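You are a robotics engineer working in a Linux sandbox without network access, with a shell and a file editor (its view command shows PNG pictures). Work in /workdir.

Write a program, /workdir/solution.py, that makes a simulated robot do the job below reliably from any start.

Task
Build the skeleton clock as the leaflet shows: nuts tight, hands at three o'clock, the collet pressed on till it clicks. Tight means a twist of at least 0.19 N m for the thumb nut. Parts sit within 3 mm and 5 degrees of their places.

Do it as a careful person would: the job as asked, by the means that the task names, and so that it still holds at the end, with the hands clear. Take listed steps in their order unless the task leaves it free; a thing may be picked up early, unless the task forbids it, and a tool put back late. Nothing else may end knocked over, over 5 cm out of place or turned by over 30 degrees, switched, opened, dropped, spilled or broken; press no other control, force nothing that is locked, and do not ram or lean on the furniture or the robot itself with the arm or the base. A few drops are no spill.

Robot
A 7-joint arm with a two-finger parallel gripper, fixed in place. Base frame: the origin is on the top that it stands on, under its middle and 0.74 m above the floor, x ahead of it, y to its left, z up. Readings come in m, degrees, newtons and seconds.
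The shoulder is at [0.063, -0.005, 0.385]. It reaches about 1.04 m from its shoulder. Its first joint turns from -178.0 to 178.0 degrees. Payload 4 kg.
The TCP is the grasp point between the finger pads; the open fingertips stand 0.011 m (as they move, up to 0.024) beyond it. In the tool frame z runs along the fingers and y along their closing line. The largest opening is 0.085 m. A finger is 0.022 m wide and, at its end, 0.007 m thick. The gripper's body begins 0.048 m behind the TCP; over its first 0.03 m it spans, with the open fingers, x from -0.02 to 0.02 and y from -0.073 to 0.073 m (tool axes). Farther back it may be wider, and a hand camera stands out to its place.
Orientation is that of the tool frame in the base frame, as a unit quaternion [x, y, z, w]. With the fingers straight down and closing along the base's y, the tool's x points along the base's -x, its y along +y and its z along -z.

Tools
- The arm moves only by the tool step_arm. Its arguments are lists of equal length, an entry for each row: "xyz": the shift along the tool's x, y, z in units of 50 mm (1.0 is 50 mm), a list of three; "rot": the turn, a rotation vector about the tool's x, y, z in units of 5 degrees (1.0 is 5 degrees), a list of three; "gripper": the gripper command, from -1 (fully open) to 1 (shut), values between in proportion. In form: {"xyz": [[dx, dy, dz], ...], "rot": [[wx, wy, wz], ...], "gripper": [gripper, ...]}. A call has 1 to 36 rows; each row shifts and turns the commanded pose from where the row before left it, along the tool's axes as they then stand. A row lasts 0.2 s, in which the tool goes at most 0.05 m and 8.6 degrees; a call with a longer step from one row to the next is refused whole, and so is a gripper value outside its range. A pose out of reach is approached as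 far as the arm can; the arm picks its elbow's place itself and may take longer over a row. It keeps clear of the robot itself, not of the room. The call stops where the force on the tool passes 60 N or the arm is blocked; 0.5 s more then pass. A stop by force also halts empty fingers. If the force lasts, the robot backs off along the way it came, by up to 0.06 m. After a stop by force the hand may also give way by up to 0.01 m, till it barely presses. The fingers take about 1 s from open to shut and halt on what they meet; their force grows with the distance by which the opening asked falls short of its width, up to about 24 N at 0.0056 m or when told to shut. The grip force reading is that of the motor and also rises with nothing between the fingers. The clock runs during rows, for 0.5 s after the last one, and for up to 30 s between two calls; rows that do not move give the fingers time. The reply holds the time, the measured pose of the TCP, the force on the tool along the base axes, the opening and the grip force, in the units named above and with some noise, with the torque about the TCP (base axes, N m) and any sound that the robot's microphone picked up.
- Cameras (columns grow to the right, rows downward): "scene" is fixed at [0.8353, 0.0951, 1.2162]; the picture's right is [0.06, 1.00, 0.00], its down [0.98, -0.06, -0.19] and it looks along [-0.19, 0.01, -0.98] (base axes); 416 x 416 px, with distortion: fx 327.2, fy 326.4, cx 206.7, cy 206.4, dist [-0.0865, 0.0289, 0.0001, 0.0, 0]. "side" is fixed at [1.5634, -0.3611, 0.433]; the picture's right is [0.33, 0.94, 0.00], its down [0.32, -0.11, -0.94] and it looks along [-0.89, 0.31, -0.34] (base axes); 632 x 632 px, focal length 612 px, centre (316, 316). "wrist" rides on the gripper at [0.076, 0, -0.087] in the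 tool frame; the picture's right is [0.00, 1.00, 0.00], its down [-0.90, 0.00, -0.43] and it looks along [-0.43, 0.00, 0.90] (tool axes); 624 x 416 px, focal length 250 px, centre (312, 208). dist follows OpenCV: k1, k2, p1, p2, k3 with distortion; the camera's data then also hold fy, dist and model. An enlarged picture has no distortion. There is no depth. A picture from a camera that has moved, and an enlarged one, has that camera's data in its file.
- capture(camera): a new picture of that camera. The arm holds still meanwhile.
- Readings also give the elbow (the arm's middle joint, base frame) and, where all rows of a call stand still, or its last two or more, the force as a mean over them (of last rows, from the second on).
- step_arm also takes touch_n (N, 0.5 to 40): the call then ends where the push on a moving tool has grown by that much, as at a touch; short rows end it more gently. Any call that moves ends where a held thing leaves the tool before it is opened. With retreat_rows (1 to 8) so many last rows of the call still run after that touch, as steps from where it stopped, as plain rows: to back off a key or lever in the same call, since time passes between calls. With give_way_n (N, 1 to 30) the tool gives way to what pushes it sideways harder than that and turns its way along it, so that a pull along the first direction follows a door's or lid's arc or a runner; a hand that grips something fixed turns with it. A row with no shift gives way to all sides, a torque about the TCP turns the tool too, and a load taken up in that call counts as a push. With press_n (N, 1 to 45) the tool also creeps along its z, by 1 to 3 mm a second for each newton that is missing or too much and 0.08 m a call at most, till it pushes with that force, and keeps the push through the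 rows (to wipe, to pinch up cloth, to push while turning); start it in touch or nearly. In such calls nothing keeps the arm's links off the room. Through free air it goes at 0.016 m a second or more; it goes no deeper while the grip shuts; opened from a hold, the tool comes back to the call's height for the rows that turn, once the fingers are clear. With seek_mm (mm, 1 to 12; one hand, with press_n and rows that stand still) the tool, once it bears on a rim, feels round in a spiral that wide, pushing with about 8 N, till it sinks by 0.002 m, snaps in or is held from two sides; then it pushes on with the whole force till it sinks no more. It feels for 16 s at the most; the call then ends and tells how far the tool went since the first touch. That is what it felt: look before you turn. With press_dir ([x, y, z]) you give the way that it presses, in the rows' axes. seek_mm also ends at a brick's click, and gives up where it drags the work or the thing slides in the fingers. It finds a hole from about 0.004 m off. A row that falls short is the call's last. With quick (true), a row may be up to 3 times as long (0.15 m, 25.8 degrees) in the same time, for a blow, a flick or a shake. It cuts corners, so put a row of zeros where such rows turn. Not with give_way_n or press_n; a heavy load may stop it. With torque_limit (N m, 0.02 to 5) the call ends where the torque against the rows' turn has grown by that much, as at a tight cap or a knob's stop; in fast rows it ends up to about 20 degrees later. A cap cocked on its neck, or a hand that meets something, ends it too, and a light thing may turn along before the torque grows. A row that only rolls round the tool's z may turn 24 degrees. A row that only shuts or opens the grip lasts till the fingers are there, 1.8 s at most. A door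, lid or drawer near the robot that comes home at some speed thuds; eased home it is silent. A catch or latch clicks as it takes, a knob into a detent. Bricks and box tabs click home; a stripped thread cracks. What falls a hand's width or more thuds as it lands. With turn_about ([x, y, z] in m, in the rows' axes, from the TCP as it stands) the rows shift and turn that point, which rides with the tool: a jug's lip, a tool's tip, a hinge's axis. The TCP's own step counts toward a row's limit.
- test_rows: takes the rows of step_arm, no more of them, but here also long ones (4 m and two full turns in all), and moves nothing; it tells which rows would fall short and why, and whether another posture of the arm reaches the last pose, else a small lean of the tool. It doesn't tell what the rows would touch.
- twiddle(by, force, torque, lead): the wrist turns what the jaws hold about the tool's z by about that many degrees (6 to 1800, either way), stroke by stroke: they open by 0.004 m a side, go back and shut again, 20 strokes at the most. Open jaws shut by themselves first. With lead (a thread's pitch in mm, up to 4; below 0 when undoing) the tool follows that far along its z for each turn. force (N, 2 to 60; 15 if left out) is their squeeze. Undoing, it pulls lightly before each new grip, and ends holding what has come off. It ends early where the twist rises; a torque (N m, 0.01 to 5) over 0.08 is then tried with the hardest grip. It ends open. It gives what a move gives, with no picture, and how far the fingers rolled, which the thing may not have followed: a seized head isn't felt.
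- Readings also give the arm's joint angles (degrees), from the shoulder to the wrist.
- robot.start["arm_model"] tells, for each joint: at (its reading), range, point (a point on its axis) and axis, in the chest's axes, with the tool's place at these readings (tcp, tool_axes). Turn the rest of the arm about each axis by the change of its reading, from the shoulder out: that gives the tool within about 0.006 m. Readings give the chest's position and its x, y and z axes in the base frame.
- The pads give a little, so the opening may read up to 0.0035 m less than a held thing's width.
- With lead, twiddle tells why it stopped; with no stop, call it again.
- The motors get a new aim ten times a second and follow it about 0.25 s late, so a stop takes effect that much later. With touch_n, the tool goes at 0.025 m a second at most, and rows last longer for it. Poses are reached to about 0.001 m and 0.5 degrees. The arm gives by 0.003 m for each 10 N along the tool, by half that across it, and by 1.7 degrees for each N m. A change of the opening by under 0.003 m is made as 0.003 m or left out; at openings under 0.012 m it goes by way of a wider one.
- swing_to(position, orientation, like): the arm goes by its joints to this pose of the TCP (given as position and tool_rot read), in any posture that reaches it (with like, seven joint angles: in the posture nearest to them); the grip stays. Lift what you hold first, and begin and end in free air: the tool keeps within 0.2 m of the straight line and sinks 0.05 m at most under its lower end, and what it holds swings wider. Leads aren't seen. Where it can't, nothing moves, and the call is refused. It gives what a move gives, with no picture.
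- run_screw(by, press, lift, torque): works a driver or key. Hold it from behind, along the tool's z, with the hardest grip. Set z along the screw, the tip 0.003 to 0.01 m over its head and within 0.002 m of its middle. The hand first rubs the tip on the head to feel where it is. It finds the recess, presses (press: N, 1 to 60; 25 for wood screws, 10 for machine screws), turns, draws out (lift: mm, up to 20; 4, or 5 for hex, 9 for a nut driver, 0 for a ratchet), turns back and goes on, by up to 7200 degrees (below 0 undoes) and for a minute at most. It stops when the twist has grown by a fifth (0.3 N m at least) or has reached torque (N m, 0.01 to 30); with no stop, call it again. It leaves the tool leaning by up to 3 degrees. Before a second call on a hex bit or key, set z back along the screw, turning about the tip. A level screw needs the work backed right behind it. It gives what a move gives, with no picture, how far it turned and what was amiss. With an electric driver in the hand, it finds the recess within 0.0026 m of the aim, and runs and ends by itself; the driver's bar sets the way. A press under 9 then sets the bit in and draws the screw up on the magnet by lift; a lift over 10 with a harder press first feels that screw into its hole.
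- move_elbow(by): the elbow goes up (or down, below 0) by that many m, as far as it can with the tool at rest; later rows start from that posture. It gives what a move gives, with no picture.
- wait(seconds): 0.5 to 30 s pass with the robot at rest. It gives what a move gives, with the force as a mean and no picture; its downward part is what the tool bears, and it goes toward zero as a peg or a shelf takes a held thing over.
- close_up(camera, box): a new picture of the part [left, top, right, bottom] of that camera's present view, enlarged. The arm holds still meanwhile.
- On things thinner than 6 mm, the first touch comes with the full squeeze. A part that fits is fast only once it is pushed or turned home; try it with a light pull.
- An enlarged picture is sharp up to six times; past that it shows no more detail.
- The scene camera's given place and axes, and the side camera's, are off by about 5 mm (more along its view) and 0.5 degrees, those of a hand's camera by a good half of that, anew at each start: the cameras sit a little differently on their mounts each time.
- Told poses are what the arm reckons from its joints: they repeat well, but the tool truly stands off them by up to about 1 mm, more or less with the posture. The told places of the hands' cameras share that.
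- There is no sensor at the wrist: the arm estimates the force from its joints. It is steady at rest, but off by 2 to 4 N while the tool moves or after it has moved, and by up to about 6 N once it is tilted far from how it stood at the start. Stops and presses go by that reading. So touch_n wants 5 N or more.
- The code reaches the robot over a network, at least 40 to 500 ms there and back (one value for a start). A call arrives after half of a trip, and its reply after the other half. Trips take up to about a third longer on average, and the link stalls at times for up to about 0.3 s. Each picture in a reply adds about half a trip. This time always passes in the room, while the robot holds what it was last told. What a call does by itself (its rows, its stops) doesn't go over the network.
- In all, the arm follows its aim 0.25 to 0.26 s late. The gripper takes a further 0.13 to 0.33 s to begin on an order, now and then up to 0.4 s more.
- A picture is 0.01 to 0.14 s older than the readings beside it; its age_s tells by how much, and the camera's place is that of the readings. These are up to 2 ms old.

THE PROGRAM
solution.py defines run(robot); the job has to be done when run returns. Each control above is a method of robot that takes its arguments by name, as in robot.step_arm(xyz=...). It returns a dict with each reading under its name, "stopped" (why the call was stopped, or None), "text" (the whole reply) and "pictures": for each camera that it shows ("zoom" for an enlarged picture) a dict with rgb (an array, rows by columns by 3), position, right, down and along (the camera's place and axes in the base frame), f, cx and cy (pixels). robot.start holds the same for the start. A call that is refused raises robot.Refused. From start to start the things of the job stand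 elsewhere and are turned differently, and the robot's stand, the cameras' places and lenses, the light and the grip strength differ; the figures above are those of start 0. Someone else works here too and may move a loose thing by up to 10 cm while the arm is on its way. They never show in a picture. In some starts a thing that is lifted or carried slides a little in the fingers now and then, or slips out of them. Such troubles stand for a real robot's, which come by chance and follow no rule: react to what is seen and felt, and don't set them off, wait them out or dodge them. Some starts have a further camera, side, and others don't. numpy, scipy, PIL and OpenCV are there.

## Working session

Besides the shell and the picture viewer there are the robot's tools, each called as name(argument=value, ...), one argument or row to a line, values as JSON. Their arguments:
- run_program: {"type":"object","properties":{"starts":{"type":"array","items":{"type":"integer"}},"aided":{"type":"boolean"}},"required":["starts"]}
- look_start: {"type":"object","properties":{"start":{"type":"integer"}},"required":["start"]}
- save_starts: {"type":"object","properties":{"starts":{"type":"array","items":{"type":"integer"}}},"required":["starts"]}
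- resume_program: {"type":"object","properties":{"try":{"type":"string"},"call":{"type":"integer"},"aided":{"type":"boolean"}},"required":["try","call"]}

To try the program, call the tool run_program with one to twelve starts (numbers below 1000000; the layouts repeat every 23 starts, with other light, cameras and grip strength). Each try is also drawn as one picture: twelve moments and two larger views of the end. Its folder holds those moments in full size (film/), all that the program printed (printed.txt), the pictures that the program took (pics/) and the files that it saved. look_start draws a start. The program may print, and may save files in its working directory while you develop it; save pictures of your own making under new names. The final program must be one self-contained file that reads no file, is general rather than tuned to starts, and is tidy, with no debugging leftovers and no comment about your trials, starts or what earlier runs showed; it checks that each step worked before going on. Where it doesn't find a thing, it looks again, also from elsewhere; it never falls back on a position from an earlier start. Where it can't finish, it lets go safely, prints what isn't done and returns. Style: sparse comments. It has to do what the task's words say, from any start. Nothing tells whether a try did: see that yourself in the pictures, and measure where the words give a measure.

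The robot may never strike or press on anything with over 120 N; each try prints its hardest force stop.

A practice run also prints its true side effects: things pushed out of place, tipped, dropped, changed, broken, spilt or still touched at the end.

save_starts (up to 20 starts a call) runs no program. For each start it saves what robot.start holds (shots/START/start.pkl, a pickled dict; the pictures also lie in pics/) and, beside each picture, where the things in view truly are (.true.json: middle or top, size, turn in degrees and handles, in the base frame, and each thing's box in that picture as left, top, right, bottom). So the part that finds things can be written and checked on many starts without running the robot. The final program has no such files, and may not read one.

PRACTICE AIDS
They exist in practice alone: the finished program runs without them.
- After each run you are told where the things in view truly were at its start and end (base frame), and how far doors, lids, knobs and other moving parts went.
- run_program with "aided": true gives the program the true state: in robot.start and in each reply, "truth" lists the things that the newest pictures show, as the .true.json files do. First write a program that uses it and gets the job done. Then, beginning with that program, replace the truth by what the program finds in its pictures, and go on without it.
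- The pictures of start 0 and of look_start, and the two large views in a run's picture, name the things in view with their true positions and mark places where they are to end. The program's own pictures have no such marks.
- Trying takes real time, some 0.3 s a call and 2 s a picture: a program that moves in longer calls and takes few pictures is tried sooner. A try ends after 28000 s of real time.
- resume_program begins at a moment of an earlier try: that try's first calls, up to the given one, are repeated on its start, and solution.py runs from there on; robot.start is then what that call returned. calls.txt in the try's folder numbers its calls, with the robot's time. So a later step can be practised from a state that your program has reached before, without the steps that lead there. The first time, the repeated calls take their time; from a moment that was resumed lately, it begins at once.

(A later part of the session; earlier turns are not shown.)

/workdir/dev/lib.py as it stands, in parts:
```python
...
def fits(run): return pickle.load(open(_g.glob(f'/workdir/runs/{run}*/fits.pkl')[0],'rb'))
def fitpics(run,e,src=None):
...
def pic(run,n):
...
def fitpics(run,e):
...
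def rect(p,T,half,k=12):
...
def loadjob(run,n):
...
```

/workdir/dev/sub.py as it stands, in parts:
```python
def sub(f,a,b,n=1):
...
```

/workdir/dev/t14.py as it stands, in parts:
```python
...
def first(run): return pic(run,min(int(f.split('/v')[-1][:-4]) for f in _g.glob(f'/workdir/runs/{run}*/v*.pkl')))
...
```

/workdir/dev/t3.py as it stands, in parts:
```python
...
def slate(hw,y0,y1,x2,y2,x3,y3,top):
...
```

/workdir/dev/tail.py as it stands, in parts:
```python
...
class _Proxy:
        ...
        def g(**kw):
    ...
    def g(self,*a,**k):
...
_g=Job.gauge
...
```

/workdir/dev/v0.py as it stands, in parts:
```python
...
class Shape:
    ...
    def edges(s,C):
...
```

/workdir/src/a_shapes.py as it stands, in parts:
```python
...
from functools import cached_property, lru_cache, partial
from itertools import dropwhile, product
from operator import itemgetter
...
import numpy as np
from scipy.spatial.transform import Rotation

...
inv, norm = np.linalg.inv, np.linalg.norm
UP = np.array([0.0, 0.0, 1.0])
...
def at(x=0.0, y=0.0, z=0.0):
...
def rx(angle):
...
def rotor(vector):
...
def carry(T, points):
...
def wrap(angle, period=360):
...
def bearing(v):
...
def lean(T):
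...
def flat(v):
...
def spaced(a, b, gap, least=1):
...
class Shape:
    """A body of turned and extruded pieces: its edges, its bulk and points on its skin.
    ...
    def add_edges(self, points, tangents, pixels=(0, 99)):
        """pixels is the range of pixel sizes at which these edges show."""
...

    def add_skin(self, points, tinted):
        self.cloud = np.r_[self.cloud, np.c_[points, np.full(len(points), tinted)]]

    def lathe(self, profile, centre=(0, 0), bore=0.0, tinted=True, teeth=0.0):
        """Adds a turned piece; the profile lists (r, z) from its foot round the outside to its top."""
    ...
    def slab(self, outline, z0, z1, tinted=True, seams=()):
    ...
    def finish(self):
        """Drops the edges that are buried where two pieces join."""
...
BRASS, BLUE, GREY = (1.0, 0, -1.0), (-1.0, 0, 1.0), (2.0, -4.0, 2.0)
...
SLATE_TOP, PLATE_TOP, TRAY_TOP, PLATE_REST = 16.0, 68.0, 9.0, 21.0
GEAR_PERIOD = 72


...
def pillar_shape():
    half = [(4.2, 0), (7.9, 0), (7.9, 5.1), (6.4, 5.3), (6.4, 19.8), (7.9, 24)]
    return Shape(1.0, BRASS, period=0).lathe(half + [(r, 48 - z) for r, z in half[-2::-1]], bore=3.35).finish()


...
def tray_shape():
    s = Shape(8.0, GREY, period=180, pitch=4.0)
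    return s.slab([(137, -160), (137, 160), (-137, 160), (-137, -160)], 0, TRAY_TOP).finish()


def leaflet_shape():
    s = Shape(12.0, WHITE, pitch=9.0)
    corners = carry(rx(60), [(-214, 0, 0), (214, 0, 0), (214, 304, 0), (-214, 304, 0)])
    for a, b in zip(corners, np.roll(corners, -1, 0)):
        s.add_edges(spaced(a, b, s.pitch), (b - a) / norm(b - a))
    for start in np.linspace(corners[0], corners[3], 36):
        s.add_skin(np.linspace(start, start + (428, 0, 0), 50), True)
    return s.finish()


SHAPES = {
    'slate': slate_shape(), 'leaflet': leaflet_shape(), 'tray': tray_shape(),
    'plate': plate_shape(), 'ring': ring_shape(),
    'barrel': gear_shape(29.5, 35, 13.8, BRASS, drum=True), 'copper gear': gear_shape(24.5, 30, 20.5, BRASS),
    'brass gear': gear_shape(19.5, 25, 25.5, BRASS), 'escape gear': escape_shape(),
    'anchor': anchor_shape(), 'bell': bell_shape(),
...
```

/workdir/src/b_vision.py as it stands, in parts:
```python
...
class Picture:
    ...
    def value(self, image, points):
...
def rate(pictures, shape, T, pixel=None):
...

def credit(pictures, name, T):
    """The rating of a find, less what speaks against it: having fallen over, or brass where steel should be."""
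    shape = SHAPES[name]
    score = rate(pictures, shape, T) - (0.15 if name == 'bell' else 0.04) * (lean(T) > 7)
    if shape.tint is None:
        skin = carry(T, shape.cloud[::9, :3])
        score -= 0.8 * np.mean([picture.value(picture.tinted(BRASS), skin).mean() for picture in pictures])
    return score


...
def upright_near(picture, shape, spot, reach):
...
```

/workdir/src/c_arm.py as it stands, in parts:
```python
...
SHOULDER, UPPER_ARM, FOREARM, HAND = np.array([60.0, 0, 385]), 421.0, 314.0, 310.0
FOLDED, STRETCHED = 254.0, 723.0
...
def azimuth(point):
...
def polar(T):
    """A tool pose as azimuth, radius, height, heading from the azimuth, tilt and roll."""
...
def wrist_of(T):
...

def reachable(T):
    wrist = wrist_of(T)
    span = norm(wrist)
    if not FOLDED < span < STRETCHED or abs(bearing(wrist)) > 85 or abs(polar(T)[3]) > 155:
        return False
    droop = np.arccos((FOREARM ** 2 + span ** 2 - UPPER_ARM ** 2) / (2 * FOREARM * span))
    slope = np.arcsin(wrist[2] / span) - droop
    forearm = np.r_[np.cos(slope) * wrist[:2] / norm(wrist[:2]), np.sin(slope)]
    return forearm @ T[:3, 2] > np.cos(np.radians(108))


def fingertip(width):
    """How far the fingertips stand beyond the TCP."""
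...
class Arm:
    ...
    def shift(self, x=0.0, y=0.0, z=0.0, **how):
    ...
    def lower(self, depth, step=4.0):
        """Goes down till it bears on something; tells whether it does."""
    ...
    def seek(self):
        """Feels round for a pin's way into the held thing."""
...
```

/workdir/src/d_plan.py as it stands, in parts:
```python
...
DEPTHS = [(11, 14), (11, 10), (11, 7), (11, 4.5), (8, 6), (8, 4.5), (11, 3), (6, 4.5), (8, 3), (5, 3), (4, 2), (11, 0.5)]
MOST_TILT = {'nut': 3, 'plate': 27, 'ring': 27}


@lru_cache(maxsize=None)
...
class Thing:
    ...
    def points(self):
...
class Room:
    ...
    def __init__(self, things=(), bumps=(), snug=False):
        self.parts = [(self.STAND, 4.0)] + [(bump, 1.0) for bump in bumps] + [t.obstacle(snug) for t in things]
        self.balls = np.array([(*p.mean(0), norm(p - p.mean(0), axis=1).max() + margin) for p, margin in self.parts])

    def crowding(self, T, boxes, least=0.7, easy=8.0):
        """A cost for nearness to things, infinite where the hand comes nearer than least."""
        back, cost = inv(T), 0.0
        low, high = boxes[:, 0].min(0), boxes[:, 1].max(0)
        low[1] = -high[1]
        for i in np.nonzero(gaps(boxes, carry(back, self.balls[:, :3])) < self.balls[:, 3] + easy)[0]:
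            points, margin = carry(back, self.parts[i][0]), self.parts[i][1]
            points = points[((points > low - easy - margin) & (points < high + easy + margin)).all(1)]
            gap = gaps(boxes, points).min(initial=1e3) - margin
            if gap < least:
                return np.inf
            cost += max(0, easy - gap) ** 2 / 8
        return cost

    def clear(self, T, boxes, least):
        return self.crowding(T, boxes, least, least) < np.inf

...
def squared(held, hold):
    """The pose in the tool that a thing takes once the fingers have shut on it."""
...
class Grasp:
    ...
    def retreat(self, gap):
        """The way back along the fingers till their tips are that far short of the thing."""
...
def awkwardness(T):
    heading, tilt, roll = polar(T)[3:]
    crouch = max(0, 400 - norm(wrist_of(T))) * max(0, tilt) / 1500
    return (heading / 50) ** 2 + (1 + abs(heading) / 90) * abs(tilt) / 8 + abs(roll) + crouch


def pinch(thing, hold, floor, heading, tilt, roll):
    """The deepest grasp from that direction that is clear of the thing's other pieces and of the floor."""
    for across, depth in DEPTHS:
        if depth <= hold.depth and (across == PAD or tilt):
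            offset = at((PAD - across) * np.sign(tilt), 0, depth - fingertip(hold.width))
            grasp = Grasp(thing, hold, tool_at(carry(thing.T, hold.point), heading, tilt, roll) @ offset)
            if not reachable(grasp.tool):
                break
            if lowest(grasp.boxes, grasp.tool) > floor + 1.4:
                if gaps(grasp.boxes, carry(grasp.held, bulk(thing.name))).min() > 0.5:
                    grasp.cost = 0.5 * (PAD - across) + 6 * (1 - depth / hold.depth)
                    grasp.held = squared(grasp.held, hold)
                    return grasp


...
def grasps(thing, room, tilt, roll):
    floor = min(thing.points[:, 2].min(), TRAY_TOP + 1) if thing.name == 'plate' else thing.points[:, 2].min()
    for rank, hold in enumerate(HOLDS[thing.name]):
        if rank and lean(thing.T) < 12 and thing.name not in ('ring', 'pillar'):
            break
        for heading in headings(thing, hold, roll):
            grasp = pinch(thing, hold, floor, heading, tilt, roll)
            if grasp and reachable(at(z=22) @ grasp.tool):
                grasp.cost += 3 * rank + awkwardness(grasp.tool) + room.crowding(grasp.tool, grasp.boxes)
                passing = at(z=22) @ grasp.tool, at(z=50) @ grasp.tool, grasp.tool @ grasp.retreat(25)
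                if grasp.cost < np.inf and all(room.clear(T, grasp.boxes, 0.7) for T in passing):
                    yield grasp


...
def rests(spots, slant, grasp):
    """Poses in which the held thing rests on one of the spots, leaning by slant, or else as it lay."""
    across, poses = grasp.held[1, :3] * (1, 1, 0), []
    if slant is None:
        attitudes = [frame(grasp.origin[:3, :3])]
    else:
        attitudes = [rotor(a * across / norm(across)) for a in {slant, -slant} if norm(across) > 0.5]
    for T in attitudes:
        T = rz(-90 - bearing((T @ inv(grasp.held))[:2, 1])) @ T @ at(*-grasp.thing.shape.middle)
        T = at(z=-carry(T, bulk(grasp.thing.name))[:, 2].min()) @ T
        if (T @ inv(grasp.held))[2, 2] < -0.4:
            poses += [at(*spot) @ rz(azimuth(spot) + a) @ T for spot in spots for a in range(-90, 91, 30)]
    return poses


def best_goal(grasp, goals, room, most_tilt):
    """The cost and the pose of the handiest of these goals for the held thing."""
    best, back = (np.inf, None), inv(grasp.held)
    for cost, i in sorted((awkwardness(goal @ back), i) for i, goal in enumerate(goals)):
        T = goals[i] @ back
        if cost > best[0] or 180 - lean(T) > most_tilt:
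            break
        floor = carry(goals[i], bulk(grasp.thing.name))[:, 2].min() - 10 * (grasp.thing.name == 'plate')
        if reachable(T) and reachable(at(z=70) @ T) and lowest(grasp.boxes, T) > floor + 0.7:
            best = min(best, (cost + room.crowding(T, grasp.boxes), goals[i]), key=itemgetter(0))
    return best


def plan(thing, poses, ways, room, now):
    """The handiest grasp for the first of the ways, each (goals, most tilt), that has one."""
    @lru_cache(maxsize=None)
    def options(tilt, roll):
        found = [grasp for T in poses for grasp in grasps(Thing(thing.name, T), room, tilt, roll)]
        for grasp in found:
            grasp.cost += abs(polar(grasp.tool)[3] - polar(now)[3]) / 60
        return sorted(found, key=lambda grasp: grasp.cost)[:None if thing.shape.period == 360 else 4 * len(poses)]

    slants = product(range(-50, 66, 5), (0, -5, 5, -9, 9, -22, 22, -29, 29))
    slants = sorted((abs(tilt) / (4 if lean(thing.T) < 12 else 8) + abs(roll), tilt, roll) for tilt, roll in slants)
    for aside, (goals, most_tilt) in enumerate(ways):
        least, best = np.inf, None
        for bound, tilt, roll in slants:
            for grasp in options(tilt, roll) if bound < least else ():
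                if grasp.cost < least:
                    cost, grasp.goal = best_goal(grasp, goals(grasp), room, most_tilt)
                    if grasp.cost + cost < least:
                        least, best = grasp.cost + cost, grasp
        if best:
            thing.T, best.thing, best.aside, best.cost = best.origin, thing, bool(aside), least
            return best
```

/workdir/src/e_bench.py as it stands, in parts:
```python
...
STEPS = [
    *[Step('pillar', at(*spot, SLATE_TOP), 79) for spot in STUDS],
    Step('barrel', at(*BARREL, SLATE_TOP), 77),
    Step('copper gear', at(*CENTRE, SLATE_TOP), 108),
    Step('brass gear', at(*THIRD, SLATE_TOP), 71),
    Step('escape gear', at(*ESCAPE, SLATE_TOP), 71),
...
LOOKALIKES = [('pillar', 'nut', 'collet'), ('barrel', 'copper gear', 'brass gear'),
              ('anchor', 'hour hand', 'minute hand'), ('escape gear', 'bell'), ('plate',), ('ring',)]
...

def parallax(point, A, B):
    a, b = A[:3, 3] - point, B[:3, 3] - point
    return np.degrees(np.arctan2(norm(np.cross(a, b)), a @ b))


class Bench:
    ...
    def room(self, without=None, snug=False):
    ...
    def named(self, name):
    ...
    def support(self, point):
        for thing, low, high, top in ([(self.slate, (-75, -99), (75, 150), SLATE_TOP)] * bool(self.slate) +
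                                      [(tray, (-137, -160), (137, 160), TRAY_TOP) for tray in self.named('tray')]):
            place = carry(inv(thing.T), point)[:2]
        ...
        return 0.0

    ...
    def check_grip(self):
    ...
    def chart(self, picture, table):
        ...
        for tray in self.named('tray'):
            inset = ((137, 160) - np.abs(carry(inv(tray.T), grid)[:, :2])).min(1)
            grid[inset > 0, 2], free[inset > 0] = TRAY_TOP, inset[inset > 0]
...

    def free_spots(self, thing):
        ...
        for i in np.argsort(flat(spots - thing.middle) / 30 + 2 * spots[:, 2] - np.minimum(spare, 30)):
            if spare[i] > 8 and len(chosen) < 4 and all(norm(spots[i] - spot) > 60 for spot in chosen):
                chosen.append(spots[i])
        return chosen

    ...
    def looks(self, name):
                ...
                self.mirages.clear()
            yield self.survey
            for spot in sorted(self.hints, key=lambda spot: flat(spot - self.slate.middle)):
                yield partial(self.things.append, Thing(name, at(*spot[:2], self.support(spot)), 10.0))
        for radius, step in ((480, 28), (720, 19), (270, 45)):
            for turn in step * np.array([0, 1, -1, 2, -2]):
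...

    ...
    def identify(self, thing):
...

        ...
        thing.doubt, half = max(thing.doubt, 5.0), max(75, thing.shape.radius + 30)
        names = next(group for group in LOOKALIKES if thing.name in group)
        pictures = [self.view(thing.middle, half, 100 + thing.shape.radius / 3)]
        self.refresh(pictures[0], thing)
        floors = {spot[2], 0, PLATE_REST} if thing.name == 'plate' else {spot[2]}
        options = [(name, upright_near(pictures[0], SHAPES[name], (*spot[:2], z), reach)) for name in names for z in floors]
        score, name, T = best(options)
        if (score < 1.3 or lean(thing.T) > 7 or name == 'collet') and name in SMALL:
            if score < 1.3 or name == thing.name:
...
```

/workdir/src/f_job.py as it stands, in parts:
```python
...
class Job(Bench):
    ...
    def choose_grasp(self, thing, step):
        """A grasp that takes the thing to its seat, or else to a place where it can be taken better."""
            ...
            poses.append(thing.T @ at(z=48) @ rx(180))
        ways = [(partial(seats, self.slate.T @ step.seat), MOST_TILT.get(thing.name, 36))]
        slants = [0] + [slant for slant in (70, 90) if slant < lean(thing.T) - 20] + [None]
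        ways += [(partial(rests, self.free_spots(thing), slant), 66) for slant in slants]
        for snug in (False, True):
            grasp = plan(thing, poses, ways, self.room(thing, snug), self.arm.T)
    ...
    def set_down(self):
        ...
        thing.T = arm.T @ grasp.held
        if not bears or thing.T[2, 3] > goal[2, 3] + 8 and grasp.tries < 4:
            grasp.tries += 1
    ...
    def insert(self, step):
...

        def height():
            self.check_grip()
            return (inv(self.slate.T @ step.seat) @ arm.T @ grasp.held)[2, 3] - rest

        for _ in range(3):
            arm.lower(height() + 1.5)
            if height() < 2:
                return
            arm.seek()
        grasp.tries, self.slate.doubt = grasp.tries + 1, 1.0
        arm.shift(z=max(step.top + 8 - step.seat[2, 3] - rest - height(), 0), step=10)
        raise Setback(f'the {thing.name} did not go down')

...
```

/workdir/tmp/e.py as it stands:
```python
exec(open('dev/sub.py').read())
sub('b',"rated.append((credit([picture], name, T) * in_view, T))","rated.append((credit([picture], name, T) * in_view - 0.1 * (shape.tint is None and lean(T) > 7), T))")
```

View /workdir/tmp/m.png

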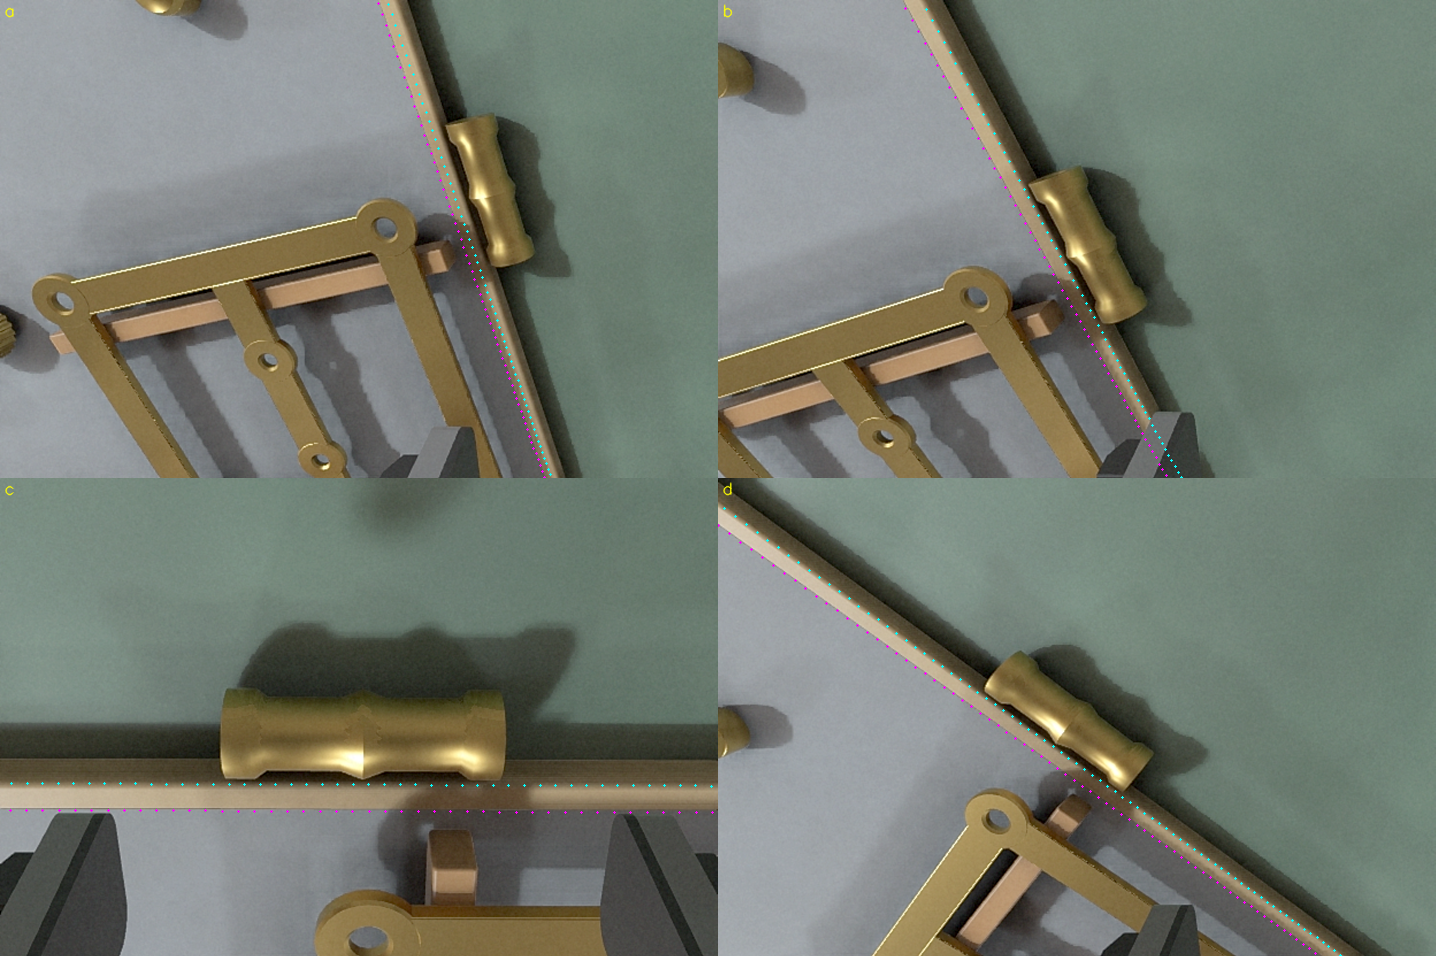

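```bash
cd /workdir; cat > tmp/c5.py <<'E'
exec(open('/workdir/dev/lib.py').read())
from scipy.signal import find_peaks
for run in ['027_start24','027_start38','027_start41','027_start23','027_start25','027_start36']:
    ns=sorted(int(f.split('_')[-1][:-4]) for f in _g.glob(f'runs/{run}/state_*.pkl')); job=loadjob(run,ns[0])
    ov=[int(l.split('p')[-1]) for l in open(f'runs/{run}/trace.txt') if 'overview p' in l][0]; p=pic(run,ov); p.T=job.drift@p.T
    for t in job.named('tray'):
        im=rect(p,t.T@at(z=9),180,4).astype(float); out=[]
        for prof in (np.median(im[300:-300],axis=0),np.median(im[:,300:-300],axis=1)[::-1]):
            w=prof[:,0]/prof[:,2]; wood=np.log(prof[:,0]/prof[:,2])-0.0; x=(np.arange(len(w))+.5)/4-180
            m=wood>(np.median(wood[500:-500])+wood.max())/2; idx=np.nonzero(np.diff(m.astype(int)))[0]; out.append(x[idx].round(1))
        print(run[-2:],t.doubt,*out)
E
python3 tmp/c5.py
```

```text
24 5.0 [-141.4 -133.9 -117.4 -108.1 -107.9 -102.1  -99.4  -98.9  -95.9  -94.9  -94.4  -93.9  -92.4  -87.9  134.6  140.1] [ 78.1  84.9 156.4 157.4 159.6 160.9]
24 1.0 [-145.9 -144.9 -135.1 -122.6  -77.4  -63.4  -17.1   -4.9] [-43.6 -27.1 -26.1 -21.4 -20.6 -12.4 108.1 109.6 110.6 115.6 116.1 124.4 160.4 162.6]
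38 5.0 [-141.6 -134.1 -113.6 -103.9 -100.1  -97.6  -96.9  -95.6  -94.9  -94.4  -89.6  -83.4  -77.6  -75.9  -72.6  -69.4  133.1  137.4] [-156.4 -154.6   76.1   80.9  154.1  160.1]
38 1.0 [-141.6 -140.9 -128.9 -116.9  -71.4  -58.4  -11.9    0.1] [-43.9 -27.6 -19.6 -17.4 115.9 129.4 137.9 139.1 161.1 163.1]
41 5.0 [-142.4 -134.4  133.6  138.6] [ 77.6  84.1 157.1 158.1]
41 1.0 [-136.4 -134.9 -121.4 -110.9  -63.6  -52.1   -5.1    5.4] [-45.1 -28.6 -27.9 -23.9 -21.4 -17.9 -17.6 -17.4 103.6 105.6 108.1 110.1 113.1 118.4 125.1 129.9 134.1 136.4 155.9 156.4 157.1 157.4]
23 5.0 [-141.9 -133.9  -95.6  -86.4  133.9  136.1] [-157.6 -155.6   79.1   86.6  153.6  153.9  154.1  158.1]
23 1.0 [-135.6 -134.4 -120.4 -109.1  -62.4  -50.9   -4.4    7.4] [-40.1 -24.4 -21.4 -20.9 -16.9 -13.9 106.6 110.6 112.9 115.1 117.9 121.9 129.6 141.9 157.4 158.4]
25 5.0 [-141.1 -134.6  136.4  138.9] [-159.9 -155.1  154.4  161.6]
25 1.0 [-146.1 -145.1 -133.9 -122.9  -75.6  -63.6  -15.9   -4.4] [-152.9 -151.9  -42.6  -25.1  -23.4  -19.6  -18.1  -13.9  -11.9  -11.1  113.4  117.9  119.6  129.6  130.9  132.1  161.9  162.9  166.1  167.1]
36 5.0 [-142.6 -134.4  134.1  139.4] [-158.6 -155.9   79.9   85.9]
36 1.0 [-143.6 -142.1 -130.1 -118.6  -72.1  -60.1  -13.1   -1.6] [-38.6 -22.4 -19.9 -18.6 -15.4 -12.9 109.9 113.4 120.9 124.9 135.6 136.4 143.4 144.9 161.6 162.4]
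```

```bash
cd /workdir; cat dev/sub.py; cat > tmp/e1.py <<'E'
exec(open('dev/sub.py').read())
sub('a','''    return Shape(1.0, BRASS, period=0).lathe(half + [(r, 48 - z) for r, z in half[-2::-1]], bore=3.35).finish()
''','''    s = Shape(1.0, BRASS, period=0).lathe(half + [(r, 48 - z) for r, z in half[-2::-1]], bore=3.35)
    s.edges = s.edges[np.abs(flat(s.edges) - 6.4) > 0.1]
    return s.finish()
''')
sub('a','''    return s.slab([(137, -160), (137, 160), (-137, 160), (-137, -160)], 0, TRAY_TOP).finish()
''','''    corners = np.array([(1, -1), (1, 1), (-1, 1), (-1, -1)])
    s.add_loop(np.c_[corners * (TRAY - 6), np.full(4, TRAY_TOP + 0.4)], (0, 3))
    return s.slab(corners * TRAY, 0, TRAY_TOP).finish()
''')
sub('a','''    for a, b in zip(corners, np.roll(corners, -1, 0)):
        s.add_edges(spaced(a, b, s.pitch), (b - a) / norm(b - a))
    for start''','''    s.add_loop(corners)
    for start''')
sub('a','''    def add_skin(self''','''    def add_loop(self, corners, pixels=(0, 99)):
        for a, b in zip(corners, np.roll(corners, -1, 0)):
            self.add_edges(spaced(a, b, self.pitch), (b - a) / norm(b - a), pixels)

    def add_skin(self''')
sub('a','''GEAR_PERIOD = 72
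''','''TRAY, GEAR_PERIOD = np.array([140, 160]), 72
''')
sub('e','''[(tray, (-137, -160), (137, 160), TRAY_TOP)''','''[(tray, -TRAY, TRAY, TRAY_TOP)''')
sub('e','''inset = ((137, 160) - np''','''inset = (TRAY - np''')
sub('b','''def credit(pictures, name, T):
    """The rating of a find, less what speaks against it: having fallen over, or brass where steel should be."""
    shape = SHAPES[name]
    score = rate(pictures, shape, T) - (0.15 if name == 'bell' else 0.04) * (lean(T) > 7)
''','''def holed(picture, T):
    """Whether a dark bore shows where a collet at T would have its dome."""
    skin = SHAPES['collet'].cloud[:, :3]
    light = picture.value(picture.rgb[..., 0], carry(T, skin[(skin[:, 2] > 11.3) & (flat(skin) < 4.6)]))
    return picture.T[:3, 2] @ T[:3, 2] < -0.4 and np.percentile(light, 3) < 0.42 * np.median(light)


def credit(pictures, name, T):
    """The rating of a find, less what speaks against it: having fallen over, a hole, or brass where steel should be."""
    shape = SHAPES[name]
    score = rate(pictures, shape, T) - (0.15 if name == 'bell' else 0.04) * (lean(T) > 7)
    if name == 'collet':
        score -= 0.5 * np.mean([holed(picture, T) for picture in pictures])
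''')
E
python3 tmp/e1.py; cat > tmp/c6.py <<'E'
exec(open('/workdir/dev/lib.py').read())
sh=SHAPES['pillar']
for run in ['027_start36','027_start38','027_start57']:
    L=fits(run); T=open(f'runs/{run}/trace.txt').read().split('\n'); old={int(l.split('#')[1].split()[0]):l.split('score')[1] for l in T if '] fit ' in l}
    k=0
    for i,e in enumerate(L):
        if e['name']=='pillar' and e['who'] in('triangulate','gauge','confirm'):
            o=[float(x) for x in old[i].split()]
            if np.mean(o)>0.55:
                k+=1
                if k%5==0: print(run[-2:],i,e['who'],'%.0f'%lean(e['T']),o,['%.2f'%rate([p],sh,e['T']) for p in fitpics(run,e)])
E
python3 tmp/c6.py | head -40
```

```text
def sub(f,a,b,n=1):
    f='/workdir/src/'+{'a':'a_shapes','b':'b_vision','c':'c_arm','d':'d_plan','e':'e_bench','f':'f_job','z':'z_run'}[f]+'.py' if len(f)==1 else f
    s=open(f).read(); assert a in s,(f,a); open(f,'w').write(s.replace(a,b,n))
36 245 gauge 0 [0.93] ['0.99']
36 250 gauge 0 [0.94] ['1.00']
36 261 triangulate 0 [0.87, 0.94] ['0.93', '0.99']
36 266 gauge 0 [0.89] ['0.95']
36 271 confirm 0 [0.96] ['1.02']
36 282 gauge 0 [0.86] ['0.91']
36 287 gauge 0 [0.91] ['0.96']
36 292 confirm 0 [0.57] ['0.60']
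36 340 gauge 1 [0.97] ['1.01']
36 528 triangulate 90 [0.72, 0.63] ['0.80', '0.72']
36 628 triangulate 90 [0.75, 0.47, 0.48] ['0.84', '0.58', '0.60']
38 269 gauge 5 [0.82] ['0.83']
38 274 gauge 0 [0.9] ['0.95']
38 283 triangulate 0 [0.85, 0.95] ['0.91', '1.00']
38 288 gauge 0 [0.86] ['0.92']
38 293 confirm 0 [0.94] ['1.01']
38 301 triangulate 0 [0.97, 0.98] ['1.03', '1.04']
38 306 gauge 0 [0.88] ['0.93']
38 311 confirm 0 [0.94] ['0.98']
38 572 triangulate 81 [0.46, 0.89] ['0.53', '0.87']
38 868 triangulate 97 [0.5, 0.62] ['0.54', '0.62']
38 1012 gauge 1 [0.88] ['0.94']
38 1017 gauge 0 [0.91] ['0.97']
57 257 gauge 1 [0.87] ['0.92']
57 262 gauge 0 [0.88] ['0.93']
57 272 triangulate 0 [0.97, 0.96] ['1.02', '1.02']
57 277 gauge 1 [0.84] ['0.89']
57 282 confirm 0 [0.92] ['0.97']
57 291 triangulate 0 [0.93, 0.87] ['0.98', '0.92']
57 296 gauge 0 [0.91] ['0.96']
57 301 confirm 0 [0.91] ['0.98']
57 348 triangulate 90 [0.83, 0.85, 0.83] ['0.92', '0.93', '0.91']
57 356 triangulate 0 [0.97, 0.97] ['1.03', '1.02']
57 361 gauge 0 [0.88] ['0.93']
57 366 confirm 0 [0.94] ['0.97']
```

```bash
cd /workdir; cat > tmp/e2.py <<'E'
exec(open('dev/sub.py').read())
sub('c','''def reachable(T):
    wrist = wrist_of(T)
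    span = norm(wrist)
    if not FOLDED < span < STRETCHED or abs(bearing(wrist)) > 85 or abs(polar(T)[3]) > 155:
        return False
    droop = np.arccos((FOREARM ** 2 + span ** 2 - UPPER_ARM ** 2) / (2 * FOREARM * span))
    slope = np.arcsin(wrist[2] / span) - droop
    forearm = np.r_[np.cos(slope) * wrist[:2] / norm(wrist[:2]), np.sin(slope)]
    return forearm @ T[:3, 2] > np.cos(np.radians(108))
''','''def elbow_of(wrist):
    span = norm(wrist)
    rise = np.arccos(np.clip((UPPER_ARM ** 2 + span ** 2 - FOREARM ** 2) / (2 * UPPER_ARM * span), -1, 1))
    slope = np.arcsin(wrist[2] / span) + rise
    return UPPER_ARM * np.r_[np.cos(slope) * wrist[:2] / flat(wrist), np.sin(slope)]


def reachable(T):
    wrist = wrist_of(T)
    if not FOLDED < norm(wrist) < STRETCHED or abs(bearing(wrist)) > 85 or abs(polar(T)[3]) > 155:
        return False
    return (wrist - elbow_of(wrist)) @ T[:3, 2] > FOREARM * np.cos(np.radians(108))


def sidelong(T):
    """How far the fingers lean out of the arm's plane."""
    x, y, _ = wrist_of(T)
    return np.degrees(np.arcsin(np.clip((x * T[1, 2] - y * T[0, 2]) / np.hypot(x, y), -1, 1)))


def forearm_sweep(T):
    """Points where the forearm may be; the elbow swings aside when the fingers lean sidelong."""
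    wrist = wrist_of(T)
    forearm = np.linspace(wrist, elbow_of(wrist), 8)
    return SHOULDER + np.concatenate([carry(rotor(k * sidelong(T) * wrist / norm(wrist)), forearm) for k in (0, 0.7, 1.4)])
''')
sub('d','''        self.balls = np.array([(*p.mean(0), norm(p - p.mean(0), axis=1).max() + margin) for p, margin in self.parts])
''','''        self.balls = np.array([(*p.mean(0), norm(p - p.mean(0), axis=1).max() + margin) for p, margin in self.parts])
        self.tall, self.snug = [t.points[t.points[:, 2] > 120] for t in things if t.name == 'leaflet'], snug
''')
sub('d','''            cost += max(0, easy - gap) ** 2 / 8
        return cost
''','''            cost += max(0, easy - gap) ** 2 / 8
        if wrist_of(T)[2] < -60 and any(cdist(points, forearm_sweep(T)).min() < 55 for points in self.tall):
            return np.inf
        return cost
''')
sub('a','''from scipy.spatial.transform''','''from scipy.spatial.distance import cdist
from scipy.spatial.transform''')
sub('a','import dropwhile, product','import dropwhile, islice, product')
sub('d','''    return (heading / 50) ** 2 + (1 + abs(heading) / 90) * abs(tilt) / 8 + abs(roll) + crouch
''','''    return (heading / 50) ** 2 + abs(tilt) / 8 + (sidelong(T) / 15) ** 2 + abs(roll) + crouch
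''')
sub('d','''def pinch(thing, hold, floor, heading, tilt, roll):
    """The deepest grasp from that direction that is clear of the thing's other pieces and of the floor."""''','''def pinches(thing, hold, floor, heading, tilt, roll):
    """The grasps from that direction that are clear of the thing's other pieces and of the floor, the deepest first."""''')
sub('d','''            if not reachable(grasp.tool):
                break
''','''            if not (reachable(grasp.tool) and reachable(at(z=22) @ grasp.tool)):
                break
''')
sub('d','''                    grasp.held = squared(grasp.held, hold)
                    return grasp
''','''                    grasp.held = squared(grasp.held, hold)
                    yield grasp
''')
sub('d','''            grasp = pinch(thing, hold, floor, heading, tilt, roll)
            if grasp and reachable(at(z=22) @ grasp.tool):
                grasp.cost += 3 * rank + awkwardness(grasp.tool) + room.crowding(grasp.tool, grasp.boxes)
                passing = at(z=22) @ grasp.tool, at(z=50) @ grasp.tool, grasp.tool @ grasp.retreat(25)
                if grasp.cost < np.inf and all(room.clear(T, grasp.boxes, 0.7) for T in passing):
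                    yield grasp
''','''            for grasp in islice(pinches(thing, hold, floor, heading, tilt, roll), None if room.snug else 1):
                grasp.cost += 3 * rank + awkwardness(grasp.tool) + room.crowding(grasp.tool, grasp.boxes)
                passing = at(z=22) @ grasp.tool, at(z=50) @ grasp.tool, grasp.tool @ grasp.retreat(25)
                if grasp.cost < np.inf and all(room.clear(T, grasp.boxes, 0.7) for T in passing):
                    yield grasp
                    break
''')
sub('e','''            if spare[i] > 8 and len(chosen) < 4 and all(norm(spots[i] - spot) > 60 for spot in chosen):
''','''            if spare[i] > 8 and len(chosen) < 7 and all(norm(spots[i] - spot) > 30 + 20 * len(chosen) for spot in chosen):
''')
sub('e','''            yield self.survey
            for spot''','''            yield self.survey
            for other in [t for t in self.things if t.name in lookalikes(name) and t.doubt > 1.5]:
                yield partial(self.identify, other)
            for spot''')
sub('e','''        names = next(group for group in LOOKALIKES if thing.name in group)
''','')
sub('e','''        options = [(name, upright_near(pictures[0], SHAPES[name], (*spot[:2], z), reach)) for name in names for z in floors]
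''','''        options = [(name, upright_near(pictures[0], SHAPES[name], (*spot[:2], z), reach))
                   for name in lookalikes(thing.name) for z in floors]
''')
sub('e','''def parallax(''','''def lookalikes(name):
    return next(group for group in LOOKALIKES if name in group)


def parallax(''')
sub('f','''        def height():
            self.check_grip()
            return (inv(self.slate.T @ step.seat) @ arm.T @ grasp.held)[2, 3] - rest

        for _ in range(3):
            arm.lower(height() + 1.5)
            if height() < 2:
                return
            arm.seek()
        grasp.tries, self.slate.doubt = grasp.tries + 1, 1.0
        arm.shift(z=max(step.top + 8 - step.seat[2, 3] - rest - height(), 0), step=10)
''','''        def left():
            self.check_grip()
            return (inv(self.slate.T @ step.seat) @ arm.T @ grasp.held)[:3, 3] - rest * UP

        for _ in range(3):
            if flat(left()) > 6:
                break
            arm.lower(left()[2] + 1.5)
            if left()[2] < 2:
                return
            arm.seek()
        grasp.tries, self.slate.doubt = grasp.tries + 1, 1.0
        arm.shift(z=max(step.top + 8 - step.seat[2, 3] - rest - left()[2], 0), step=10)
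''')
E
python3 tmp/e2.py; cat dev/t10.py; cat > tmp/c7.py <<'E'
exec(open('/workdir/dev/lib.py').read())
def show(job,thing,step):
    t=time.time()
    try: g=job.choose_grasp(thing,step); G=g.goal@inv(g.held); print(thing.name,'%.1fs cost %.1f'%(time.time()-t,g.cost),polar(g.tool).round(),'%.0f'%sidelong(g.tool),'->',polar(G).round(),'%.0f'%sidelong(G),'lean %.0f'%lean(g.goal),carry(g.held,g.hold.point)-(0,0,fingertip(g.hold.width)),g.hold.width,g.aside); return g
    except Setback as e: print(e,'%.1fs'%(time.time()-t))
st=lambda n:next(s for s in STEPS if s.name==n)
job=loadjob('027_start24',175); L=fits('027_start24'); e=[e for e in L if e['name']=='escape gear' and e['who']=='triangulate' and len(e['pics'])==3][0]
th=Thing('escape gear',e['T'],0.3); job.things=[t for t in job.things if t.name!='escape gear']+[th]; show(job,th,st('escape gear'))
job=loadjob('027_start24',366); th=job.named('collet')[0]; th.T=L[761]['T']; g=show(job,th,st('collet'))
for _ in range(3):
    if g and g.aside: th.T=g.goal; g=show(job,th,st('collet'))
job=loadjob('027_start36',82); th=job.named('pillar')[0]; th.T=fits('027_start36')[338]['T']; print(th.T[:3,3],lean(th.T)); show(job,th,STEPS[3])
job=loadjob('027_start36',145); job.bumps=[]; th=job.named('pillar')[0]; th.T=fits('027_start36')[674]['T']; g=show(job,th,STEPS[3])
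for _ in range(3):
    if g and g.aside: th.T=g.goal; g=show(job,th,STEPS[3])
E
python3 tmp/c7.py
```

```text
# plans for every part of every layout, from the true poses
exec(open('/workdir/dev/lib.py').read())
from types import SimpleNamespace as NS
for s in map(int,sys.argv[1:]):
    j=Job.__new__(Job); j.bumps,j.mirages=[],[]; j.grasp=None; j.arm=NS(T=from_polar(0,400,300),width=60,opening=60); j.arm.aim=j.arm.T
    j.arm.miss=lambda T:Arm.miss(j.arm,T); j.things=[]
    for k,T,tilt in true_poses(s):
        if tilt>60: T=at(*carry(T,(0,0,0))[:2],T[2,3])@rz(yaw(T))@ry(tilt)@at(*-SHAPES[k].middle); T=at(z=-carry(T,bulk(k))[:,2].min())@T
        j.things.append(Thing(k,T,1.0))
    j.slate=j.named('slate')[0]; j.things.append(Thing('leaflet',pickle.load(open('/workdir/dev/leaflets.pkl','rb'))[s]))
    j.spots=np.array([(*from_polar(a,r,0)[:3,3],60) for a in range(-100,101,10) for r in (350,450,550)])
    j.travel=lambda T:j.room().route(j.arm.T,T,j.boxes()); j.look=lambda *a:None
    out=[]
    for st in STEPS:
        if not j.named(st.name): continue
        th=min(j.named(st.name),key=lambda t:flat(t.middle-carry(j.slate.T,st.seat[:3,3]))); t=time.time()
        try:
            j.view(th.middle,0); g=j.choose_grasp(th,st); p=polar(g.tool); q=polar(g.goal@inv(g.held))
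            if g.aside or abs(p[4])>12 or abs(p[5])>0 or g.cost>14: out.append('%s r%.0f h%.0f t%.0f/%.0f>h%.0f t%.0f c%.0f%s %.0fs'%(st.name[:6],p[1],p[3],p[4],p[5],q[3],q[4],g.cost,' ASIDE'*g.aside,time.time()-t)) if g.aside or g.cost>9 else 0
        except Setback as e: out.append('!! %s r%.0f %s'%(st.name,flat(th.middle-SHOULDER),e))
        th.T,th.fitted,th.doubt=j.slate.T@st.seat,True,0.3
    print(s,'; '.join(out),flush=True)
escape gear 4.8s cost 27.3 [ -7. 709.  33. -43.  -5.   5.] 7 -> [ 43. 588.  39. -31.  63.   0.] -45 lean 0 [-0. -0. -7.] 43 True
collet 5.4s cost 7.8 [-40. 551.  28. -90.   0.  -0.] -0 -> [ -6. 620.  26.  -0.  -0.  -0.] -0 lean 180 [-0.  -0.  -4.5] 13.8 True
collet 6.1s cost 2.3 [ -6. 620.  26. -15.   0.  -0.] -0 -> [ -6. 620.  26.  -0.  -0.  -0.] -0 lean 180 [-0.  -0.  -4.5] 13.8 True
collet 5.7s cost 2.3 [ -6. 620.  26. -15.   0.  -0.] -0 -> [ -6. 620.  26.  -0.   0.  -0.] -0 lean 180 [-0.   0.  -4.5] 13.8 True
collet 5.3s cost 2.3 [ -6. 620.  26. -15.   0.  -0.] -0 -> [ -6. 620.  26.  -0.   0.  -0.] -0 lean 180 [-0.  -0.  -4.5] 13.8 True
[203.99 -70.53   7.52] 89.98604089755156
pillar 4.9s cost 26.3 [-30. 204.  28. -14. -40.  -0.] 5 -> [-25. 548.  45.  31.  50.  -0.] 36 lean 0 [ 6.  0. -3.] 15.8 True
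pillar 9.0s cost 20.6 [-63. 428.  25. -73.  15.  -0.] -15 -> [-76. 518.  25.  -0.  15.  -0.] -0 lean 90 [-3.   0.  -4.5] 48 True
pillar 9.6s cost 35.6 [-73. 521.  24. -93.  60.  -0.] -49 -> [ -9. 596.  68. -42. -30.   0.] 16 lean 0 [-6.  0. -3.] 15.8 False
```

```bash
cd /workdir; cat > tmp/e3.py <<'E'
exec(open('dev/sub.py').read())
sub('d','''MOST_TILT = {'nut': 3, 'plate': 27, 'ring': 27}
''','''MOST_TILT = {'nut': 3, 'plate': 27, 'ring': 27}
OVERHANG = {'plate': 10, 'collet': 7.5, 'nut': 6}  # how far the fingers may reach below a thing that they put down
''')
sub('d','''[:, 2].min() - 10 * (grasp.thing.name == 'plate')''','''[:, 2].min() - OVERHANG.get(grasp.thing.name, 0)''')
sub('d','''for a in range(-90, 91, 30)]
    return poses
''','''for a in range(-90, 91, 30)]
    return [T for T in poses if lean(T) > 12 and abs(wrap(bearing(T[:2, 2]) - azimuth(T[:, 3]))) < 50] or poses
''')
sub('d','''"""Poses in which the held thing rests on one of the spots, leaning by slant, or else as it lay."""''','''"""Poses in which the held thing rests on one of the spots, leaning by slant or else as it lay, top outward."""''')
sub('f','''for slant in (70, 90) if''','''for slant in (70, 90, 105) if''')
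sub('f','''goal[2, 3] + 8 and''','''goal[2, 3] + 10 and''')
E
python3 tmp/e3.py; cat >> tmp/c7.py <<'E'
job=loadjob('027_start24',366); th=job.named('nut')[0]; th.T=at(500,-400,11.7)@rx(180); g=show(job,th,st('nut'))
for _ in range(3):
    if g and g.aside: th.T=g.goal; g=show(job,th,st('nut'))
E
python3 tmp/c7.py
```

```text
escape gear 4.2s cost 27.3 [ -7. 709.  33. -43.  -5.   5.] 7 -> [ 43. 588.  39. -31.  63.   0.] -45 lean 0 [-0. -0. -7.] 43 True
collet 5.8s cost 35.2 [-42. 554.  28. 106.  50.  -0.] 38 -> [-71. 440.  20.   0. -40.  -0.] -0 lean 90 [-7.  0. -2.] 13.8 True
collet 2.7s cost 2.3 [-71. 420.  27.   0.   0.  -0.] -0 -> [-72. 600.  27.   0.   0.  -0.] -0 lean 90 [-0.   0.  -4.5] 13.8 True
collet 2.4s cost 25.1 [-72. 584.  24.   0.  60.  -0.] 0 -> [ -8. 458. 122.  -4. -30.   0.] 1 lean 0 [-7.  0. -2.] 13.8 False
[203.99 -70.53   7.52] 89.98604089755156
pillar 5.4s cost 26.3 [-30. 204.  28. -14. -40.  -0.] 5 -> [-25. 548.  45.  31.  50.  -0.] 36 lean 0 [ 6.  0. -3.] 15.8 True
pillar 7.7s cost 22.9 [-63. 428.  25. -73.  15.  -0.] -15 -> [-76. 519.  25.  60.  15.  -0.] 14 lean 90 [-3.   0.  -4.5] 48 True
pillar 10.2s cost 34.0 [-75. 496.  24. -32.  60.  -0.] -48 -> [ -9. 596.  68. -42. -30.   0.] 16 lean 0 [-6. -0. -3.] 15.8 False
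nut 4.9s cost 20.0 [-42. 596.  28. -15. -20.  -0.] 4 -> [-72. 559.  20.  -0.  55.  -0.] -0 lean 105 [ 7. -0. -2.] 24.8 True
nut 3.8s cost 6.7 [-72. 581.  33.  -0.   0.  -0.] -0 -> [-72. 570.  29.  -0.  35.   0.] -0 lean 70 [ 0.   0.  -4.5] 24.8 True
nut 2.6s cost 12.2 [-72. 588.  32.  -0. -20.  -0.] 0 -> [-72. 565.  20.  -0.  50.  -0.] -0 lean 0 [-0.  -0.  -4.5] 24.8 True
nut 2.5s cost 5.3 [-72. 580.  27. -15.   0.  -0.] -0 -> [ -7. 547.  95.  -3.  -0.   0.] 0 lean 0 [-0.   0.  -4.5] 24.8 False
```

```bash
cd /workdir; cat > tmp/e4.py <<'E'
exec(open('dev/sub.py').read())
sub('d','''    return [T for T in poses if lean(T) > 12 and abs(wrap(bearing(T[:2, 2]) - azimuth(T[:, 3]))) < 50] or poses
''','''    return poses
''')
sub('d','''leaning by slant or else as it lay, top outward."""''','''leaning by slant, or else as it lay."""''')
sub('d','''    """The cost and the pose of the handiest of these goals for the held thing."""
    best, back = (np.inf, None), inv(grasp.held)
    for cost, i in sorted((awkwardness(goal @ back), i) for i, goal in enumerate(goals)):
        T = goals[i] @ back
        if cost > best[0] or 180 - lean(T) > most_tilt:
            break
''','''    """The cost and the pose of the handiest of these goals; a lying thing is best left with its top outward."""
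    def askew(goal):
        return (12 < lean(goal) < 168) * abs(wrap(bearing(goal[:2, 2]) - azimuth(goal[:, 3]))) / 6

    best, back = (np.inf, None), inv(grasp.held)
    goals = [goal for goal in goals if 180 - lean(goal @ back) <= most_tilt]
    for cost, i in sorted((awkwardness(goal @ back) + askew(goal), i) for i, goal in enumerate(goals)):
        T = goals[i] @ back
        if cost > best[0]:
            break
''')
sub('d','''"""The handiest grasp for the first of the ways, each (goals, most tilt), that has one."""''','''"""The handiest grasp for any of the ways, each (goals, most tilt, cost of the steps that follow)."""''')
sub('d','''    for aside, (goals, most_tilt) in enumerate(ways):
        least, best = np.inf, None
        for bound, tilt, roll in slants:
            for grasp in options(tilt, roll) if bound < least else ():
                if grasp.cost < least:
                    cost, grasp.goal = best_goal(grasp, goals(grasp), room, most_tilt)
                    if grasp.cost + cost < least:
                        least, best = grasp.cost + cost, grasp
        if best:
            thing.T, best.thing, best.aside, best.cost = best.origin, thing, bool(aside), least
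            return best
''','''    least, best = np.inf, None
    for (goals, most_tilt, detour), (bound, tilt, roll) in product(ways, slants):
        for grasp in options(tilt, roll) if detour + bound < least else ():
            if detour + grasp.cost < least:
                cost, goal = best_goal(grasp, goals(grasp), room, most_tilt)
                if detour + grasp.cost + cost < least:
                    least, best, grasp.goal, grasp.aside = detour + grasp.cost + cost, grasp, goal, detour > 0
    if best:
        thing.T, best.thing, best.cost = best.origin, thing, least
    return best
''')
sub('f','''        ways = [(partial(seats, self.slate.T @ step.seat), MOST_TILT.get(thing.name, 36))]
        slants = [0] + [slant for slant in (70, 90, 105) if slant < lean(thing.T) - 20] + [None]
        ways += [(partial(rests, self.free_spots(thing), slant), 66) for slant in slants]
''','''        aside = partial(rests, self.free_spots(thing))
        ways = [(partial(seats, self.slate.T @ step.seat), MOST_TILT.get(thing.name, 36), 0), (partial(aside, 0), 66, 25)]
        ways += [(partial(aside, slant), 66, 50) for slant in (70, 90, 105) if slant < lean(thing.T) - 20]
        ways += [(partial(aside, None), 66, 100)]
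''')
E
python3 tmp/e4.py; python3 tmp/c7.py; python3 dev/t10.py 0 1 2 3 7 15 18 19 21
```

```text
escape gear 3.7s cost 52.3 [ -7. 709.  33. -43.  -5.   5.] 7 -> [ 43. 588.  39. -31.  63.   0.] -45 lean 0 [-0. -0. -7.] 43 True
collet 5.2s cost 74.2 [-41. 557.  29. -59. -45.  -0.] 29 -> [-62. 542.  23.  -0.  30.   0.] -0 lean 105 [ 7.  0. -2.] 13.8 True
collet 2.9s cost 56.7 [-62. 560.  28.  -0.   0.  -0.] -0 -> [-72. 568.  25.  -0.  35.  -0.] -0 lean 70 [ 0.  -0.  -4.5] 13.8 True
collet 1.9s cost 37.5 [-72. 583.  28.  -0. -10.  -0.] 0 -> [-72. 562.  16.  -0.  60.  -0.] -0 lean 0 [ 0.  -0.  -4.5] 13.8 True
collet 1.2s cost 5.6 [-72. 580.  26. -15.   0.  -0.] -0 -> [ -8. 440. 126.  -4.  -0.   0.] 0 lean 0 [-0.   0.  -4.5] 13.8 False
[203.99 -70.53   7.52] 89.98604089755156
pillar 3.8s cost 51.3 [-30. 204.  28. -14. -40.  -0.] 5 -> [-25. 548.  45.  31.  50.  -0.] 36 lean 0 [ 6.  0. -3.] 15.8 True
pillar 6.5s cost 124.9 [-63. 428.  25. -73.  15.  -0.] -15 -> [-71. 440.  25. -90.  15.  -0.] -15 lean 90 [-3.   0.  -4.5] 48 True
pillar 9.0s cost 48.0 [-71. 463.  27.   0. -45.  -0.] -0 -> [-65. 500.  47.   0.  45.  -0.] -0 lean 0 [ 6. -0. -3.] 15.8 True
pillar 1.4s cost 1.5 [-65. 520.  47. -15.   0.  -0.] -0 -> [ -8. 584.  62.   2.   0.  -0.] -0 lean 0 [ -0.   0. -14.] 15.8 False
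nut 3.8s cost 70.0 [-42. 596.  28. -15. -20.  -0.] 4 -> [-72. 559.  20.  -0.  55.  -0.] -0 lean 105 [ 7. -0. -2.] 24.8 True
nut 2.1s cost 56.7 [-72. 588.  32.  -0. -20.  -0.] 0 -> [ -6. 616.  32.  -0.  15.   0.] -0 lean 70 [-0.   0.  -4.5] 24.8 True
nut 3.0s cost 49.6 [ -6. 626.  32.  -0. -15.  -0.] 0 -> [ 33. 580.  18. -92.  55.  -0.] -48 lean 0 [ 0.  -0.  -4.5] 24.8 True
nut 1.4s cost 5.3 [ 31. 580.  27. -15.   0.  -0.] -0 -> [ -7. 547.  95.  -3.  -0.   0.] 0 lean 0 [-0.   0.  -4.5] 24.8 False
0 anchor r368 h15 t0/-0>h-141 t0 c14 5s; plate r762 h-113 t-10/5>h47 t-10 c17 0s; bell r957 h0 t55/-0>h0 t55 c47 ASIDE 1s; ring r262 h6 t0/-0>h-132 t-0 c12 1s; minute r416 h60 t0/-0>h-71 t-0 c10 2s
1 escape r706 h-78 t-5/-0>h0 t62 c43 ASIDE 3s; anchor r722 h-60 t0/-0>h54 t-0 c12 2s; plate r350 h7 t0/-0>h149 t0 c11 0s; ring r678 h27 t5/-0>h-122 t5 c12 2s; hour h r826 h-0 t25/-0>h57 t25 c21 2s; minute r830 h17 t25/-0>h-138 t25 c26 1s
2 pillar r134 h46 t-10/22>h-1 t-10 c27 2s; anchor r683 h76 t0/-0>h-42 t-0 c11 2s; hour h r726 h60 t5/-0>h-84 t5 c13 1s; minute r789 h2 t15/-0>h26 t15 c14 2s
3 anchor r420 h-106 t0/-0>h64 t-0 c14 5s; plate r763 h67 t10/-5>h49 t10 c13 0s; bell r850 h0 t25/-0>h6 t25 c12 1s; ring r250 h-81 t-5/-0>h49 t-5 c10 1s
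7 escape r907 h0 t40/-0>h0 t40 c43 ASIDE 1s; hour h r762 h-15 t10/-0>h20 t10 c10 1s; minute r819 h-14 t20/-0>h11 t20 c15 1s
15 anchor r807 h-15 t20/-0>h123 t20 c20 1s; hour h r899 h0 t40/-0>h0 t40 c43 ASIDE 1s; minute r905 h1 t40/-0>h2 t40 c43 ASIDE 1s
18 pillar r207 h-74 t-20/-0>h6 t-20 c11 1s; escape r914 h-0 t45/-0>h-0 t45 c45 ASIDE 1s; anchor r731 h119 t-5/-0>h-54 t-5 c16 2s; ring r700 h29 t5/-0>h-143 t5 c14 2s; hour h r840 h31 t30/-0>h-148 t30 c31 1s; minute r853 h32 t35/-0>h-148 t35 c33 1s
19 escape r911 h0 t40/-0>h0 t40 c43 ASIDE 1s; hour h r795 h-15 t15/-0>h18 t15 c15 1s; minute r827 h-14 t25/-0>h8 t25 c18 1s
21 pillar r145 h46 t-10/22>h-2 t-10 c27 3s; anchor r761 h31 t10/-0>h-39 t10 c10 1s; ring r694 h-62 t5/-0>h72 t5 c10 1s; hour h r827 h31 t25/-0>h-27 t25 c21 1s; minute r819 h-14 t20/-0>h17 t20 c16 1s
```

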